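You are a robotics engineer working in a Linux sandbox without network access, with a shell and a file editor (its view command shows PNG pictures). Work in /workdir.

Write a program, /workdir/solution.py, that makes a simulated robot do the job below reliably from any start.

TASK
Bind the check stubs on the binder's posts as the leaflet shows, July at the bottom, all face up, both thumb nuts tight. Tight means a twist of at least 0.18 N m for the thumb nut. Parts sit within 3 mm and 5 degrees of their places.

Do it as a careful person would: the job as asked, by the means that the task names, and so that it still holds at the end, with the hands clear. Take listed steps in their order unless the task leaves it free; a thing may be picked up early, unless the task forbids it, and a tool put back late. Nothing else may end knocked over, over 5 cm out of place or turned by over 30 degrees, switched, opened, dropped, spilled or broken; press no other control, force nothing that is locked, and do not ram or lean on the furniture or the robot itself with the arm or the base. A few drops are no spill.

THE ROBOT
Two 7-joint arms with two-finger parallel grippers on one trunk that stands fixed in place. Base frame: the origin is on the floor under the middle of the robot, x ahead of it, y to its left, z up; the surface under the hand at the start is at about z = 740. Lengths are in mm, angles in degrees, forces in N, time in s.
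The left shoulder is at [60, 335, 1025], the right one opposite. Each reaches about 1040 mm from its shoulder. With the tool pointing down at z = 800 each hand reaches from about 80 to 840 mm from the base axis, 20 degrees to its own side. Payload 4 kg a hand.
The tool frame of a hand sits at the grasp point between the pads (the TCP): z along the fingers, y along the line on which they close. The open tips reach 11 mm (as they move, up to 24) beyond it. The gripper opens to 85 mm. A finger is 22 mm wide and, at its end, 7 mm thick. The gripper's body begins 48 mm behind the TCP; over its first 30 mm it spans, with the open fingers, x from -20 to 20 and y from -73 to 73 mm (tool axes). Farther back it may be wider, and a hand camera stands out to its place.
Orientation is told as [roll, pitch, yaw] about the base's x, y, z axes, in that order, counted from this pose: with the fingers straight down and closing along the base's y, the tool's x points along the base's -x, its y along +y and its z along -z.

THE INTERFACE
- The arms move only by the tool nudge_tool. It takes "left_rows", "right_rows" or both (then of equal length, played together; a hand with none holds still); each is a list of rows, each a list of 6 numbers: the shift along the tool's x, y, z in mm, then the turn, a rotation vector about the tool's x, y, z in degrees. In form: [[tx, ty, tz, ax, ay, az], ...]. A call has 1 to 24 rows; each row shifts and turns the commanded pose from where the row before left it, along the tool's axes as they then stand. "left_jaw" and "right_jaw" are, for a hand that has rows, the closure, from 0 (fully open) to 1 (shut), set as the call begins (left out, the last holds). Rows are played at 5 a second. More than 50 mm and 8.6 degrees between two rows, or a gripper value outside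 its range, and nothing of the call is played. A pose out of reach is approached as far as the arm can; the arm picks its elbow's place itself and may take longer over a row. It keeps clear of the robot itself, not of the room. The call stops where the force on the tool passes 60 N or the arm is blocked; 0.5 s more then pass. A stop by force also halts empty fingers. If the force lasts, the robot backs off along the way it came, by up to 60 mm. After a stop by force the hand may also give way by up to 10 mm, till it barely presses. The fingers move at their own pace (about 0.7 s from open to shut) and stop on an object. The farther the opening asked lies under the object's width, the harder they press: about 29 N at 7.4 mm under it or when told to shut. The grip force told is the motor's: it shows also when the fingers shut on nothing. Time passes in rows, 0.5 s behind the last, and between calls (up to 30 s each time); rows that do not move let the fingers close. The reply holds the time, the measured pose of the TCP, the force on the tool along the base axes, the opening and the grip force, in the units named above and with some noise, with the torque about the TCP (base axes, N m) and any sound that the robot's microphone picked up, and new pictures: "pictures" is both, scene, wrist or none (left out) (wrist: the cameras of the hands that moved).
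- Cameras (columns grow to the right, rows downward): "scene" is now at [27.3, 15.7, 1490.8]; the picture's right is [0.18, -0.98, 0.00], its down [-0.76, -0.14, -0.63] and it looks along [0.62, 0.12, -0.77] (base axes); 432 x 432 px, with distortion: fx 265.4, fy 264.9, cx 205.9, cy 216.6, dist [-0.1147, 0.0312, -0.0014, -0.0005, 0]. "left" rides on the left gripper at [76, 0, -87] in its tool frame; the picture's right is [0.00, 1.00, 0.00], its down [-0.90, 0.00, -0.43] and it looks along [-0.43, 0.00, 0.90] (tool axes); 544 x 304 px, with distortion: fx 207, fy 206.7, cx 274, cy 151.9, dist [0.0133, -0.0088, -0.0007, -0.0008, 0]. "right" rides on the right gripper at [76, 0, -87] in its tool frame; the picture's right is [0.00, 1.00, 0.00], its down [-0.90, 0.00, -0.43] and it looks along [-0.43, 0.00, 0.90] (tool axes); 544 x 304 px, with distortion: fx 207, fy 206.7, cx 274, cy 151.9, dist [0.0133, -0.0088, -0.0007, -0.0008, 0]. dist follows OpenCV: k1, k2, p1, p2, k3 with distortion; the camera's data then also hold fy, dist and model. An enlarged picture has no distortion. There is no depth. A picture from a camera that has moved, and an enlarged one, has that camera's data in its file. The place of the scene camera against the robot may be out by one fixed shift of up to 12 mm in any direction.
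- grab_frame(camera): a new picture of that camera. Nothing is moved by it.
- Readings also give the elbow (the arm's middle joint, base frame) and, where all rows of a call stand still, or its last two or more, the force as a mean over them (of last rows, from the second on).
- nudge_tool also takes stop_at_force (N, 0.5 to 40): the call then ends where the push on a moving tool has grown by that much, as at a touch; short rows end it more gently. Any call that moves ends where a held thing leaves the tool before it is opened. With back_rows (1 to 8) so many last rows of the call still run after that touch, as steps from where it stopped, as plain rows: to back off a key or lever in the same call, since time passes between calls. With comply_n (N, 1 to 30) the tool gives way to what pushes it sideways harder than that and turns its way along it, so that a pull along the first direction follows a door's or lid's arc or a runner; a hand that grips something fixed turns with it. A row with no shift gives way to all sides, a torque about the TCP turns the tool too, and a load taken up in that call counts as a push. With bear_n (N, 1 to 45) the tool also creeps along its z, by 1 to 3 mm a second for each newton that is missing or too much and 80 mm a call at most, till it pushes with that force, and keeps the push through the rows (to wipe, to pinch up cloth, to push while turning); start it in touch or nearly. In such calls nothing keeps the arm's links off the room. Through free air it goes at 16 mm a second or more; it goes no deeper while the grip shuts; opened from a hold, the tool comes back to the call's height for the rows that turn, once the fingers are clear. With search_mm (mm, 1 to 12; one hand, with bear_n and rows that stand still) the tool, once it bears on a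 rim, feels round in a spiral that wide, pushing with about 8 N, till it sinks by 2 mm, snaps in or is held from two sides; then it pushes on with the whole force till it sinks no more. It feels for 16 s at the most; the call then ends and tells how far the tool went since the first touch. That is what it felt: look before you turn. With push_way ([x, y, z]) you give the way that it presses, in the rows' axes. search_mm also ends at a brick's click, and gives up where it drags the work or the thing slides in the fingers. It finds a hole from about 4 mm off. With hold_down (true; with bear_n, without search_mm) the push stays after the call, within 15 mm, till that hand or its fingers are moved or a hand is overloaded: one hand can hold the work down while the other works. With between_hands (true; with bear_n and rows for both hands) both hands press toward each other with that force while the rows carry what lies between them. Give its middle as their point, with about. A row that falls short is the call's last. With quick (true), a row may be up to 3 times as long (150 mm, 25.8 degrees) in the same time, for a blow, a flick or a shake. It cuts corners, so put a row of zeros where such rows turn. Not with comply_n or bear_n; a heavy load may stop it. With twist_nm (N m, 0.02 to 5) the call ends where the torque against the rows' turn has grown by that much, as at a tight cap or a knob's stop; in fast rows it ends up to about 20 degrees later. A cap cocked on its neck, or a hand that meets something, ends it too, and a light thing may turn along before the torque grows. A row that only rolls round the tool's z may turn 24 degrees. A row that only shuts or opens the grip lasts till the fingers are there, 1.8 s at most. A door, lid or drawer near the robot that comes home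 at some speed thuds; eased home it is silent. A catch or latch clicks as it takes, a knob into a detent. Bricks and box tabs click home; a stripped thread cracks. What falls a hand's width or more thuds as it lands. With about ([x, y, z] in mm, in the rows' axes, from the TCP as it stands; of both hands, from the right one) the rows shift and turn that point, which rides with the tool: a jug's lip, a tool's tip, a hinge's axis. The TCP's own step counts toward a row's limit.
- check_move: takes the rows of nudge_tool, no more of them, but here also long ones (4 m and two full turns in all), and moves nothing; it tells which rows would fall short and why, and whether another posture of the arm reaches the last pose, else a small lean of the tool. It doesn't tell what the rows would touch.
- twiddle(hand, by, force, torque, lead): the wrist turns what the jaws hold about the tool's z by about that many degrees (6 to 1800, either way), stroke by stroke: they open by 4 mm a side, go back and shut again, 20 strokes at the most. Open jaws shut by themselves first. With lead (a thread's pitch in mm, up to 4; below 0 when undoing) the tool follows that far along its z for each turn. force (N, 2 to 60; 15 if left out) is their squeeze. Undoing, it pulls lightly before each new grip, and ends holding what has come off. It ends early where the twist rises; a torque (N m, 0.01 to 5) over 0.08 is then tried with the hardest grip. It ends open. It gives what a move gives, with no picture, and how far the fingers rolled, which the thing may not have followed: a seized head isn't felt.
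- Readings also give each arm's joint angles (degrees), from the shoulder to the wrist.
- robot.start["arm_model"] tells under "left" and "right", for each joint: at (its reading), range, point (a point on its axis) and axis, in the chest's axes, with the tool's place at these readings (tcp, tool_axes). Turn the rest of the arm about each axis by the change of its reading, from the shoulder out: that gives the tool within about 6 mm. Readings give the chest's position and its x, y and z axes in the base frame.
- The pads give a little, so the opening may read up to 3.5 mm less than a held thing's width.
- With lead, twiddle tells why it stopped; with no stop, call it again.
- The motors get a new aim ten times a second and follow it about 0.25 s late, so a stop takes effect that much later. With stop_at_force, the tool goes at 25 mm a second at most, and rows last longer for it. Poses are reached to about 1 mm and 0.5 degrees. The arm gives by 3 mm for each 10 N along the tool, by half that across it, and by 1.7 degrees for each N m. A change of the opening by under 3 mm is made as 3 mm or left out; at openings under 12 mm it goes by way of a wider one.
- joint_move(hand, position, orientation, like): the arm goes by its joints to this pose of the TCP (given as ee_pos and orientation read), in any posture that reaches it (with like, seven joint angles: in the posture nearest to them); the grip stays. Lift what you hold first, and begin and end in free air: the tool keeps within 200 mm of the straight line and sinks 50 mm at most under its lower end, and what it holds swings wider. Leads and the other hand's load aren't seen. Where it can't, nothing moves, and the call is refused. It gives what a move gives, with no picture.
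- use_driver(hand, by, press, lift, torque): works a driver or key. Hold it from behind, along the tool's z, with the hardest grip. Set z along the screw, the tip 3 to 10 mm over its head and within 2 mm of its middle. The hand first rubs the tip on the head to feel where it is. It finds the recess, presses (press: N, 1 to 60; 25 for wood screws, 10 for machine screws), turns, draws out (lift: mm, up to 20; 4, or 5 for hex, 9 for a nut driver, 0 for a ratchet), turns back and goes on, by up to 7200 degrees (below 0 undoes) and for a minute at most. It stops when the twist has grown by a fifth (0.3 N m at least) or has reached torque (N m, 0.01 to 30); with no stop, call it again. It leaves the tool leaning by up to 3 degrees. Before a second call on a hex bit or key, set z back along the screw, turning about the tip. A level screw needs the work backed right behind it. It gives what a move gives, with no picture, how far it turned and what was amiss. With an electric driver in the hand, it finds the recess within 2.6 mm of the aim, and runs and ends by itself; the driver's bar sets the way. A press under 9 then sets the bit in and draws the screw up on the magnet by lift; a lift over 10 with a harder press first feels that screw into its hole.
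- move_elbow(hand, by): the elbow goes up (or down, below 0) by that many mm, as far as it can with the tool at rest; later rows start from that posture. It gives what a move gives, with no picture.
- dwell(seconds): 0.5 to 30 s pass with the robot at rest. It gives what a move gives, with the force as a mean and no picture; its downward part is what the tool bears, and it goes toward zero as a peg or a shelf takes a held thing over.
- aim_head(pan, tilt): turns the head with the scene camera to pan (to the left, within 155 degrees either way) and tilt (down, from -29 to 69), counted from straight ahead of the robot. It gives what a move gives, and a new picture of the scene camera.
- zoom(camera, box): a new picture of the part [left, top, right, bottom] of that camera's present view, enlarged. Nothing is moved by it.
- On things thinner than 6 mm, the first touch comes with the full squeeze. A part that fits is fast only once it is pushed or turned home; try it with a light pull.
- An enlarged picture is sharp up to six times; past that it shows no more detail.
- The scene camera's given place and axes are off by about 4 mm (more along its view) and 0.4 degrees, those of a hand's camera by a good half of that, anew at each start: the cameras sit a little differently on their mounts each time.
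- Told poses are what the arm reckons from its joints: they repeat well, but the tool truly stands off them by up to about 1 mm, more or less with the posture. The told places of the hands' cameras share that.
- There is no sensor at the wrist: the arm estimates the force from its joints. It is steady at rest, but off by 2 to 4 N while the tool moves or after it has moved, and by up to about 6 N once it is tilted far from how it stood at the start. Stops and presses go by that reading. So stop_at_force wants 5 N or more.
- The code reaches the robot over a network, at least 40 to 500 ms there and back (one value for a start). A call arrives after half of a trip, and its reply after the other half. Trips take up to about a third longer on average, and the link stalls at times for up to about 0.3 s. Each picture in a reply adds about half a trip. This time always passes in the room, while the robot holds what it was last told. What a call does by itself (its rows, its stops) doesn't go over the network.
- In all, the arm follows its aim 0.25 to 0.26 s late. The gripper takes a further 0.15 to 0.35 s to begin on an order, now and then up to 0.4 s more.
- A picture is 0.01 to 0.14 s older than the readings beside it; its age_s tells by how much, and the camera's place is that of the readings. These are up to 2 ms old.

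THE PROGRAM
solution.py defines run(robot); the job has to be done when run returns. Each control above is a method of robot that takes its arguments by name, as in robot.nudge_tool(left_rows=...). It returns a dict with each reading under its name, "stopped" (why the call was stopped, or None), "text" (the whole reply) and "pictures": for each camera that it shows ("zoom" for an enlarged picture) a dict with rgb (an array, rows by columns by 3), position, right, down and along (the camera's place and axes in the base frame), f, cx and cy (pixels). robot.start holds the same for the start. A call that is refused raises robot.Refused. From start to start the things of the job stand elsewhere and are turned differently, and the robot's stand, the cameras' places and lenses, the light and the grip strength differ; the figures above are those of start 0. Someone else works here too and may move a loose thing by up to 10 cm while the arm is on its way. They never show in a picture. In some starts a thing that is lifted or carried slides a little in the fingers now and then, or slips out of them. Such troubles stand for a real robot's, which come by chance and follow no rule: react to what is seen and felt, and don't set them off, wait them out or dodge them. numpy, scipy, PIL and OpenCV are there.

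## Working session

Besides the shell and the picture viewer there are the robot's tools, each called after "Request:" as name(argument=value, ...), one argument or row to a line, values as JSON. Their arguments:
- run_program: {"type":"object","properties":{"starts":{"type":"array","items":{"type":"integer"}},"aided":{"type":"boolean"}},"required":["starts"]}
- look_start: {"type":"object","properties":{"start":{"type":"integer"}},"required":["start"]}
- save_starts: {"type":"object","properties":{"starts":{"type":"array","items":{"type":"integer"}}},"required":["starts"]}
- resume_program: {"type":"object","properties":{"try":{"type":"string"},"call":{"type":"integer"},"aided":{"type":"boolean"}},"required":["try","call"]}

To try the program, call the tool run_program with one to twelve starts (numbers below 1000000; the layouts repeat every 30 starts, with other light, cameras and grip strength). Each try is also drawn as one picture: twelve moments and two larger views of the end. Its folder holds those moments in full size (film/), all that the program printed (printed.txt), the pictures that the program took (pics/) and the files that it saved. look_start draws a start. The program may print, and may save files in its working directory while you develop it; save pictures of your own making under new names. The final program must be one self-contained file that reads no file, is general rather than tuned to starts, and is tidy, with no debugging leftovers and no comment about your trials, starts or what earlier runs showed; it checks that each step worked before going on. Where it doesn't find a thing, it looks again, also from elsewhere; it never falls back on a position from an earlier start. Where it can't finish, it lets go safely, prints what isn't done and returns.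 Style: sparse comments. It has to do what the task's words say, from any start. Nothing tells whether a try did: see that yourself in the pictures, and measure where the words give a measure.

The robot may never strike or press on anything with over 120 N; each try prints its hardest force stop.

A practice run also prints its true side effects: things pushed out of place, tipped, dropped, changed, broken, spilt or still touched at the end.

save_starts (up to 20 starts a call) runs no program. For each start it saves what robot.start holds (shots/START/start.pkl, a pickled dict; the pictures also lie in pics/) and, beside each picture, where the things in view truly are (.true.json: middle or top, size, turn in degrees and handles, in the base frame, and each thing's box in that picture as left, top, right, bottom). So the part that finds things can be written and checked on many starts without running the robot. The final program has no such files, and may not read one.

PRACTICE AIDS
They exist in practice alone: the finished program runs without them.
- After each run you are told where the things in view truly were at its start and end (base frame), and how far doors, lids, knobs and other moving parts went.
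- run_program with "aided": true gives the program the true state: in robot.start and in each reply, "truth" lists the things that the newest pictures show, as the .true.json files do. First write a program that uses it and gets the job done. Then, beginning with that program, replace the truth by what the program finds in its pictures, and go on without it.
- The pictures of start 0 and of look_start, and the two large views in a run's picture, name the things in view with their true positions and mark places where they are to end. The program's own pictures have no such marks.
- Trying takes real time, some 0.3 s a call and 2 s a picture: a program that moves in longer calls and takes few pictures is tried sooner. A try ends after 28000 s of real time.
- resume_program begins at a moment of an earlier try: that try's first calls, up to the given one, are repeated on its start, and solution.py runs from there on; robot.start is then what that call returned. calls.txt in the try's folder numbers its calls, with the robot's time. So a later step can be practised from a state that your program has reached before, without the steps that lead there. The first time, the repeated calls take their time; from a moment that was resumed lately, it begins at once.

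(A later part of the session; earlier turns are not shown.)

Request:
run_program(
  starts=[0,18,29,3,14,16],
  aided=true,
)

```text
start 0: the program ran to its end; ended at 747 s after 489 calls; force stops 0; side effects: none; picture: runs/028_start0/film.png
truly, at the start (base frame, mm): binder back middle [516.0, 87.0, 790.0], turned -113.0 degrees; july stub bundle middle [473.0, -256.0, 757.0], turned -84.0 degrees; august stub bundle middle [368.0, 445.0, 757.0], turned -91.0 degrees; september stub bundle middle [371.0, -108.0, 757.0], turned -88.0 degrees; third quarter divider middle [457.0, 283.0, 753.0], turned -88.0 degrees; october stub bundle middle [460.0, 443.0, 757.0], turned -90.0 degrees; november stub bundle middle [381.0, -262.0, 757.0], turned -87.0 degrees; december stub bundle middle [365.0, 291.0, 757.0], turned -94.0 degrees; fourth quarter divider middle [464.0, -108.0, 753.0], turned -84.0 degrees; binder cover middle [552.0, 441.0, 754.0], turned -91.0 degrees; post washer middle [555.0, 354.0, 747.0], turned 99.0 degrees; post washer middle [591.0, 381.0, 747.0], turned -2.0 degrees; thumb nut middle [556.0, -117.0, 751.0], turned 94.0 degrees; thumb nut middle [559.0, -239.0, 751.0], turned -163.0 degrees; right stub tray middle [468.0, -182.0, 746.0], turned -86.0 degrees; left stub tray middle [458.0, 363.0, 746.0], turned -91.0 degrees
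truly, at the end (base frame, mm): binder back middle [513.0, 90.0, 790.0], turned -112.0 degrees; july stub bundle middle [513.0, 90.0, 753.0], turned -113.0 degrees; august stub bundle middle [513.0, 90.0, 764.0], turned -113.0 degrees; september stub bundle middle [513.0, 90.0, 775.0], turned -113.0 degrees; third quarter divider middle [511.0, 85.0, 782.0], turned -113.0 degrees; october stub bundle middle [514.0, 90.0, 788.0], turned -112.0 degrees; november stub bundle middle [513.0, 91.0, 799.0], turned -113.0 degrees; december stub bundle middle [365.0, 291.0, 757.0], turned -94.0 degrees; fourth quarter divider middle [464.0, -108.0, 753.0], turned -84.0 degrees; binder cover middle [552.0, 441.0, 754.0], turned -91.0 degrees; post washer middle [555.0, 354.0, 747.0], turned 99.0 degrees; post washer middle [591.0, 381.0, 747.0], turned -2.0 degrees; thumb nut middle [556.0, -117.0, 751.0], turned 94.0 degrees; thumb nut middle [559.0, -239.0, 751.0], turned -163.0 degrees; binder leaflet middle [771.0, 78.0, 873.0], turned -85.0 degrees; left stub tray middle [458.0, 363.0, 746.0], turned -91.0 degrees
 108.1 SHORT [516.6 86.2 846.4 -113.4 0.00] [-1.34 -0.84 75.1 -0.40 0.10 0.50]  | right joints allow a turn about the tool's z of: [230.0, -180.0] | the right tool went since the first touch: [-1.2, -0.4, -0.3]
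 218.7 SHORT [516.1 85.5 844.9 -113.0 0.45] [1.10 -2.06 53.1 0.10 0.30 0.40]  | right joints allow a turn about the tool's z of: [230.0, -180.0] | the right tool went since the first touch: [-1.3, 1.3, -0.3]
 348.2 SHORT [516.5 89.1 846.0 -111.9 0.40] [-0.28 -2.92 29.1 -0.10 0.01 0.90]  | right joints allow a turn about the tool's z of: [220.0, -180.0] | the right tool went since the first touch: [-2.3, 0.7, -0.1]
Trying again: the November stubs is not in place
 363.1 TROUBLE   TRUE [513.0 91.0 799.0 -113.0 0]
Trying again: the November stubs is not to be seen
 433.1 TROUBLE   TRUE [513.0 91.0 799.0 -113.0 0]
Trying again: the November stubs is not to be seen
 494.6 TROUBLE   TRUE [513.0 91.0 799.0 -113.0 0]
Trying again: the November stubs is not to be seen
 556.9 TROUBLE   TRUE [513.0 91.0 799.0 -113.0 0]
Trying again: the November stubs is not to be seen
 618.9 TROUBLE   TRUE [513.0 91.0 799.0 -113.0 0]
Trying again: the November stubs is not to be seen
 681.1 TROUBLE   TRUE [513.0 91.0 799.0 -113.0 0]
Trying again: the November stubs is not to be seen
 743.2 TROUBLE   TRUE [513.0 91.0 799.0 -113.0 0]
Not done: the November stubs could not be put on

start 18: the program ran to its end; ended at 1366 s after 819 calls; force stops 0; side effects: none; picture: runs/028_start18/film.png
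truly, at the start (base frame, mm): binder back middle [665.0, -1.0, 790.0], turned -74.0 degrees; july stub bundle middle [607.0, -358.0, 757.0], turned -93.0 degrees; august stub bundle middle [528.0, 350.0, 757.0], turned -90.0 degrees; september stub bundle middle [527.0, -197.0, 757.0], turned -97.0 degrees; third quarter divider middle [620.0, 190.0, 753.0], turned -87.0 degrees; october stub bundle middle [620.0, 350.0, 757.0], turned -89.0 degrees; november stub bundle middle [515.0, -350.0, 757.0], turned -96.0 degrees; december stub bundle middle [528.0, 196.0, 757.0], turned -93.0 degrees; fourth quarter divider middle [619.0, -210.0, 753.0], turned -93.0 degrees; binder cover middle [712.0, 350.0, 754.0], turned -90.0 degrees; post washer middle [829.0, 258.0, 743.0], turned -89.0 degrees; post washer middle [723.0, 182.0, 747.0], turned 158.0 degrees; thumb nut middle [707.0, -196.0, 751.0], turned 72.0 degrees; thumb nut middle [669.0, -328.0, 751.0], turned -169.0 degrees; right stub tray middle [612.0, -284.0, 746.0], turned -95.0 degrees; left stub tray middle [620.0, 270.0, 746.0], turned -90.0 degrees
truly, at the end (base frame, mm): binder back middle [666.0, -3.0, 790.0], turned -76.0 degrees; july stub bundle middle [667.0, -4.0, 753.0], turned -76.0 degrees; august stub bundle middle [666.0, -3.0, 764.0], turned -76.0 degrees; september stub bundle middle [666.0, -3.0, 775.0], turned -76.0 degrees; third quarter divider middle [668.0, -9.0, 782.0], turned -76.0 degrees; october stub bundle middle [666.0, -3.0, 788.0], turned -76.0 degrees; november stub bundle middle [666.0, -3.0, 799.0], turned -76.0 degrees; december stub bundle middle [666.0, -3.0, 810.0], turned -76.0 degrees; fourth quarter divider middle [667.0, -9.0, 817.0], turned -76.0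 degrees; binder cover middle [666.0, -4.0, 819.0], turned -76.0 degrees; post washer middle [691.0, -38.0, 825.0], turned -113.0 degrees; post washer middle [672.0, 40.0, 824.0], turned 126.0 degrees; thumb nut middle [691.0, -38.0, 838.0], turned 77.0 degrees; thumb nut middle [672.0, 39.0, 834.0], turned 147.0 degrees; binder leaflet middle [945.0, 12.0, 873.0], turned -84.0 degrees; right stub tray middle [612.0, -284.0, 746.0], turned -95.0 degrees
Trying again: stopped in row 6 (left hand): the held thing left the tool; the commanded pose is now the measured one
 224.5 TROUBLE   TRUE [621.0 313.0 757.0 -87.0 0]
Trying again: stopped in row 6 (left hand): the held thing left the tool; the commanded pose is now the measured one
 402.5 TROUBLE   TRUE [710.0 328.0 754.0 -88.0 0]
Trying again: the thumb nut slipped out
 580.2 TROUBLE   TRUE [670.0 42.0 840.0 -134.0 0] [705.0 -199.0 751.0 65.0 0]
Not done: the thumb nut does not get tight

start 29: the program ran to its end; ended at 978 s after 602 calls; force stops 0; side effects: none; picture: runs/028_start29/film.png
truly, at the start (base frame, mm): binder back middle [551.0, -110.0, 790.0], turned 78.0 degrees; july stub bundle middle [520.0, -444.0, 757.0], turned -88.0 degrees; august stub bundle middle [426.0, 222.0, 757.0], turned -89.0 degrees; september stub bundle middle [428.0, -290.0, 757.0], turned -92.0 degrees; third quarter divider middle [521.0, 64.0, 753.0], turned -86.0 degrees; october stub bundle middle [518.0, 224.0, 757.0], turned -88.0 degrees; november stub bundle middle [428.0, -444.0, 757.0], turned -91.0 degrees; december stub bundle middle [429.0, 68.0, 757.0], turned -92.0 degrees; fourth quarter divider middle [520.0, -296.0, 753.0], turned -88.0 degrees; binder cover middle [610.0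, 225.0, 754.0], turned -89.0 degrees; post washer middle [636.0, 87.0, 747.0], turned 138.0 degrees; post washer middle [824.0, 121.0, 743.0], turned 36.0 degrees; thumb nut middle [607.0, -334.0, 751.0], turned 105.0 degrees; thumb nut middle [640.0, -470.0, 751.0], turned -6.0 degrees; right stub tray middle [520.0, -370.0, 746.0], turned -90.0 degrees; left stub tray middle [519.0, 144.0, 746.0], turned -89.0 degrees
truly, at the end (base frame, mm): binder back middle [551.0, -111.0, 790.0], turned 78.0 degrees; july stub bundle middle [551.0, -112.0, 753.0], turned 77.0 degrees; august stub bundle middle [550.0, -111.0, 764.0], turned 78.0 degrees; september stub bundle middle [551.0, -111.0, 775.0], turned 78.0 degrees; third quarter divider middle [552.0, -105.0, 782.0], turned 79.0 degrees; october stub bundle middle [550.0, -112.0, 788.0], turned 78.0 degrees; november stub bundle middle [550.0, -111.0, 799.0], turned 78.0 degrees; december stub bundle middle [550.0, -111.0, 810.0], turned 78.0 degrees; fourth quarter divider middle [552.0, -106.0, 817.0], turned 78.0 degrees; binder cover middle [550.0, -111.0, 820.0], turned 78.0 degrees; post washer middle [527.0, -147.0, 825.0], turned 115.0 degrees; post washer middle [773.0, 35.0, 753.0], turned -27.0 degrees; thumb nut middle [607.0, -334.0, 751.0], turned 105.0 degrees; left stub tray middle [519.0, 144.0, 746.0], turned -89.0 degrees; binder leaflet middle [853.0, -159.0, 873.0], turned -82.0 degrees; right stub tray middle [520.0, -370.0, 746.0], turned -90.0 degrees
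Trying again: stopped in row 5 (left hand): the held thing left the tool; the commanded pose is now the measured one
 547.1 TROUBLE   TRUE [527.0 -147.0 825.0 115.0 0] [773.0 35.0 753.0 -27.0 90]
Trying again: the washer is not to be seen
 640.6 TROUBLE   TRUE [527.0 -147.0 825.0 115.0 0] [773.0 35.0 753.0 -27.0 90]
Trying again: the washer is not to be seen
 707.0 TROUBLE   TRUE [527.0 -147.0 825.0 115.0 0] [773.0 35.0 753.0 -27.0 90]
Trying again: the washer is not to be seen
 773.2 TROUBLE   TRUE [527.0 -147.0 825.0 115.0 0] [773.0 35.0 753.0 -27.0 90]
Trying again: the washer is not to be seen
 839.5 TROUBLE   TRUE [527.0 -147.0 825.0 115.0 0] [773.0 35.0 753.0 -27.0 90]
Trying again: the washer is not to be seen
 906.3 TROUBLE   TRUE [527.0 -147.0 825.0 115.0 0] [773.0 35.0 753.0 -27.0 90]
Trying again: the washer is not to be seen
 972.6 TROUBLE   TRUE [527.0 -147.0 825.0 115.0 0] [773.0 35.0 753.0 -27.0 90]
Not done: the washer could not be put on

start 3: the program ran to its end; ended at 1167 s after 606 calls; force stops 0; side effects: none; picture: runs/028_start3/film.png
truly, at the start (base frame, mm): binder back middle [550.0, 42.0, 790.0], turned -162.0 degrees; july stub bundle middle [565.0, -318.0, 757.0], turned -94.0 degrees; august stub bundle middle [486.0, 392.0, 757.0], turned -89.0 degrees; september stub bundle middle [489.0, -155.0, 757.0], turned -98.0 degrees; third quarter divider middle [580.0, 234.0, 753.0], turned -86.0 degrees; october stub bundle middle [578.0, 394.0, 757.0], turned -88.0 degrees; november stub bundle middle [474.0, -309.0, 757.0], turned -97.0 degrees; december stub bundle middle [488.0, 238.0, 757.0], turned -92.0 degrees; fourth quarter divider middle [580.0, -171.0, 753.0], turned -94.0 degrees; binder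 cover middle [670.0, 395.0, 754.0], turned -89.0 degrees; post washer middle [713.0, 388.0, 747.0], turned -172.0 degrees; post washer middle [666.0, 182.0, 747.0], turned 2.0 degrees; thumb nut middle [679.0, -170.0, 751.0], turned -78.0 degrees; thumb nut middle [636.0, -372.0, 751.0], turned -121.0 degrees; right stub tray middle [573.0, -244.0, 746.0], turned -96.0 degrees; left stub tray middle [579.0, 314.0, 746.0], turned -89.0 degrees
truly, at the end (base frame, mm): binder back middle [549.0, 39.0, 790.0], turned -164.0 degrees; july stub bundle middle [548.0, 40.0, 753.0], turned -164.0 degrees; august stub bundle middle [549.0, 39.0, 764.0], turned -164.0 degrees; september stub bundle middle [549.0, 40.0, 775.0], turned -164.0 degrees; third quarter divider middle [543.0, 38.0, 781.0], turned -164.0 degrees; october stub bundle middle [549.0, 40.0, 788.0], turned -164.0 degrees; november stub bundle middle [550.0, 40.0, 799.0], turned -164.0 degrees; december stub bundle middle [549.0, 39.0, 810.0], turned -164.0 degrees; fourth quarter divider middle [543.0, 37.0, 816.0], turned -164.0 degrees; binder cover middle [549.0, 39.0, 819.0], turned -164.0 degrees; post washer middle [515.0, 13.0, 824.0], turned 146.0 degrees; post washer middle [592.0, 35.0, 824.0], turned -17.0 degrees; thumb nut middle [592.0, 35.0, 834.0], turned 159.0 degrees; thumb nut middle [515.0, 13.0, 834.0], turned 93.0 degrees; left stub tray middle [579.0, 314.0, 746.0], turned -89.0 degrees; right stub tray middle [573.0, -244.0, 746.0], turned -96.0 degrees
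 244.0 SHORT [549.9 40.9 840.9 -161.8 0.30] [0.66 0.43 40.9 0.50 0.20 -0.40]  | left joints allow a turn about the tool's z of: [260.0, -160.0] | the left tool went since the first touch: [0.6, 0.0, -0.6]
 295.8 SHORT [549.1 39.8 849.4 -161.8 0.22] [-0.36 -0.67 40.1 -0.00 -0.40 -1.80]  | left joints allow a turn about the tool's z of: [270.0, -160.0] | the left tool went since the first touch: [-0.5, 0.0, -0.6]
 350.3 SHORT [551.0 41.8 846.7 -159.0 0.10] [-3.06 -2.40 29.1 -0.20 -0.01 1.90]  | right joints allow a turn about the tool's z of: [190.0, -220.0] | the right tool went since the first touch: [-3.3, 0.9, 0.0]
Trying again: the November stubs is not in place
 364.5 TROUBLE   TRUE [547.0 42.0 799.0 -161.0 0]

start 14: the program ran to its end; ended at 1058 s after 569 calls; force stops 0; side effects: none; picture: runs/028_start14/film.png
truly, at the start (base frame, mm): binder back middle [551.0, 65.0, 790.0], turned 5.0 degrees; july stub bundle middle [567.0, -287.0, 757.0], turned -93.0 degrees; august stub bundle middle [478.0, 400.0, 757.0], turned -90.0 degrees; september stub bundle middle [489.0, -125.0, 757.0], turned -97.0 degrees; third quarter divider middle [570.0, 240.0, 753.0], turned -87.0 degrees; october stub bundle middle [570.0, 400.0, 757.0], turned -89.0 degrees; november stub bundle middle [476.0, -279.0, 757.0], turned -96.0 degrees; december stub bundle middle [478.0, 246.0, 757.0], turned -93.0 degrees; fourth quarter divider middle [580.0, -139.0, 753.0], turned -93.0 degrees; binder cover middle [662.0, 400.0, 754.0], turned -90.0 degrees; post washer middle [733.0, 379.0, 743.0], turned -82.0 degrees; post washer middle [645.0, 198.0, 747.0], turned -164.0 degrees; thumb nut middle [698.0, -125.0, 751.0], turned 19.0 degrees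; thumb nut middle [647.0, -253.0, 751.0], turned 141.0 degrees; right stub tray middle [574.0, -213.0, 746.0], turned -95.0 degrees; left stub tray middle [570.0, 320.0, 746.0], turned -90.0 degrees
truly, at the end (base frame, mm): binder back middle [552.0, 66.0, 790.0], turned 4.0 degrees; july stub bundle middle [552.0, 66.0, 753.0], turned 4.0 degrees; august stub bundle middle [552.0, 66.0, 764.0], turned 4.0 degrees; september stub bundle middle [551.0, 66.0, 775.0], turned 4.0 degrees; third quarter divider middle [558.0, 66.0, 781.0], turned 4.0 degrees; october stub bundle middle [551.0, 67.0, 788.0], turned 4.0 degrees; november stub bundle middle [551.0, 66.0, 799.0], turned 4.0 degrees; december stub bundle middle [551.0, 66.0, 810.0], turned 4.0 degrees; fourth quarter divider middle [558.0, 66.0, 816.0], turned 3.0 degrees; binder cover middle [551.0, 66.0, 819.0], turned 4.0 degrees; post washer middle [511.0, 79.0, 824.0], turned 179.0 degrees; thumb nut middle [591.0, 85.0, 834.0], turned -129.0 degrees; thumb nut middle [511.0, 80.0, 834.0], turned 50.0 degrees; left stub tray middle [570.0, 320.0, 746.0], turned -90.0 degrees; right stub tray middle [574.0, -213.0, 746.0], turned -95.0 degrees

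start 16: the program ran to its end; ended at 550 s after 275 calls; force stops 0; side effects: none; picture: runs/028_start16/film.png
truly, at the start (base frame, mm): binder back middle [570.0, -114.0, 790.0], turned 103.0 degrees; july stub bundle middle [520.0, -444.0, 757.0], turned -88.0 degrees; august stub bundle middle [428.0, 250.0, 757.0], turned -90.0 degrees; september stub bundle middle [428.0, -290.0, 757.0], turned -92.0 degrees; third quarter divider middle [520.0, 90.0, 753.0], turned -87.0 degrees; october stub bundle middle [520.0, 250.0, 757.0], turned -89.0 degrees; november stub bundle middle [428.0, -444.0, 757.0], turned -91.0 degrees; december stub bundle middle [428.0, 96.0, 757.0], turned -93.0 degrees; fourth quarter divider middle [520.0, -296.0, 753.0], turned -88.0 degrees; binder cover middle [612.0, 250.0, 754.0], turned -90.0 degrees; post washer middle [703.0, 200.0, 743.0], turned 49.0 degrees; post washer middle [687.0, 102.0, 743.0], turned 122.0 degrees; thumb nut middle [640.0, -388.0, 751.0], turned -73.0 degrees; thumb nut middle [635.0, -445.0, 751.0], turned 64.0 degrees; right stub tray middle [520.0, -370.0, 746.0], turned -90.0 degrees; left stub tray middle [520.0, 170.0, 746.0], turned -90.0 degrees
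truly, at the end (base frame, mm): binder back middle [570.0, -114.0, 790.0], turned 103.0 degrees; july stub bundle middle [570.0, -114.0, 753.0], turned 102.0 degrees; august stub bundle middle [569.0, -114.0, 764.0], turned 103.0 degrees; september stub bundle middle [570.0, -114.0, 775.0], turned 103.0 degrees; third quarter divider middle [534.0, 92.0, 752.0], turned -88.0 degrees; october stub bundle middle [520.0, 250.0, 757.0], turned -89.0 degrees; november stub bundle middle [416.0, -444.0, 757.0], turned -90.0 degrees; december stub bundle middle [428.0, 96.0, 757.0], turned -93.0 degrees; fourth quarter divider middle [507.0, -295.0, 753.0], turned -87.0 degrees; binder cover middle [612.0, 250.0, 754.0], turned -90.0 degrees; thumb nut middle [628.0, -386.0, 751.0], turned -73.0 degrees; thumb nut middle [623.0, -443.0, 751.0], turned 64.0 degrees; binder leaflet middle [846.0, -71.0, 873.0], turned -86.0 degrees; right stub tray middle [507.0, -369.0, 746.0], turned -89.0 degrees; left stub tray middle [520.0, 170.0, 746.0], turned -90.0 degrees
Trying again: stopped in row 13 (left hand): the held thing left the tool; the commanded pose is now the measured one
 177.6 TROUBLE   TRUE [535.0 114.0 759.0 -152.0 8]
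Trying again: no grip on the third quarter divider
 360.7 TROUBLE   TRUE [534.0 92.0 752.0 -88.0 13]
Trying again: no grip on the third quarter divider
 382.8 TROUBLE   TRUE [534.0 92.0 752.0 -88.0 13]
Trying again: the third quarter divider slipped out
 415.4 TROUBLE   TRUE [534.0 92.0 752.0 -88.0 13]
Trying again: no grip on the third quarter divider
 450.9 TROUBLE   TRUE [534.0 92.0 752.0 -88.0 13]
Trying again: no grip on the third quarter divider
 471.8 TROUBLE   TRUE [534.0 92.0 752.0 -88.0 13]
Trying again: no grip on the third quarter divider
 498.0 TROUBLE   TRUE [534.0 92.0 752.0 -88.0 13]
Trying again: the third quarter divider slipped out
 540.0 TROUBLE   TRUE [534.0 92.0 752.0 -88.0 13]
Not done: the third quarter divider could not be put on
```

```bash
cd /workdir && ls && wc -l src/*.py
```

```text
__pycache__
build.py
core.py
dbg.py
dev.py
ed.py
exp1.py
exp2.py
exp3.py
exp4.py
exp5.py
exp6.py
exp7.py
exp8.py
final.py
m.py
m1.py
mont.py
pics
runs
shots
solution.py
src
start0
t1.py
t2.py
t3.py
t4.py
t5.py
tr.py
viz.py
   74 src/10_geom.py
    3 src/15_dbg.py
  263 src/20_view.py
   91 src/30_things.py
  112 src/35_survey.py
  130 src/40_hand.py
  543 src/50_job.py
 1216 total
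```

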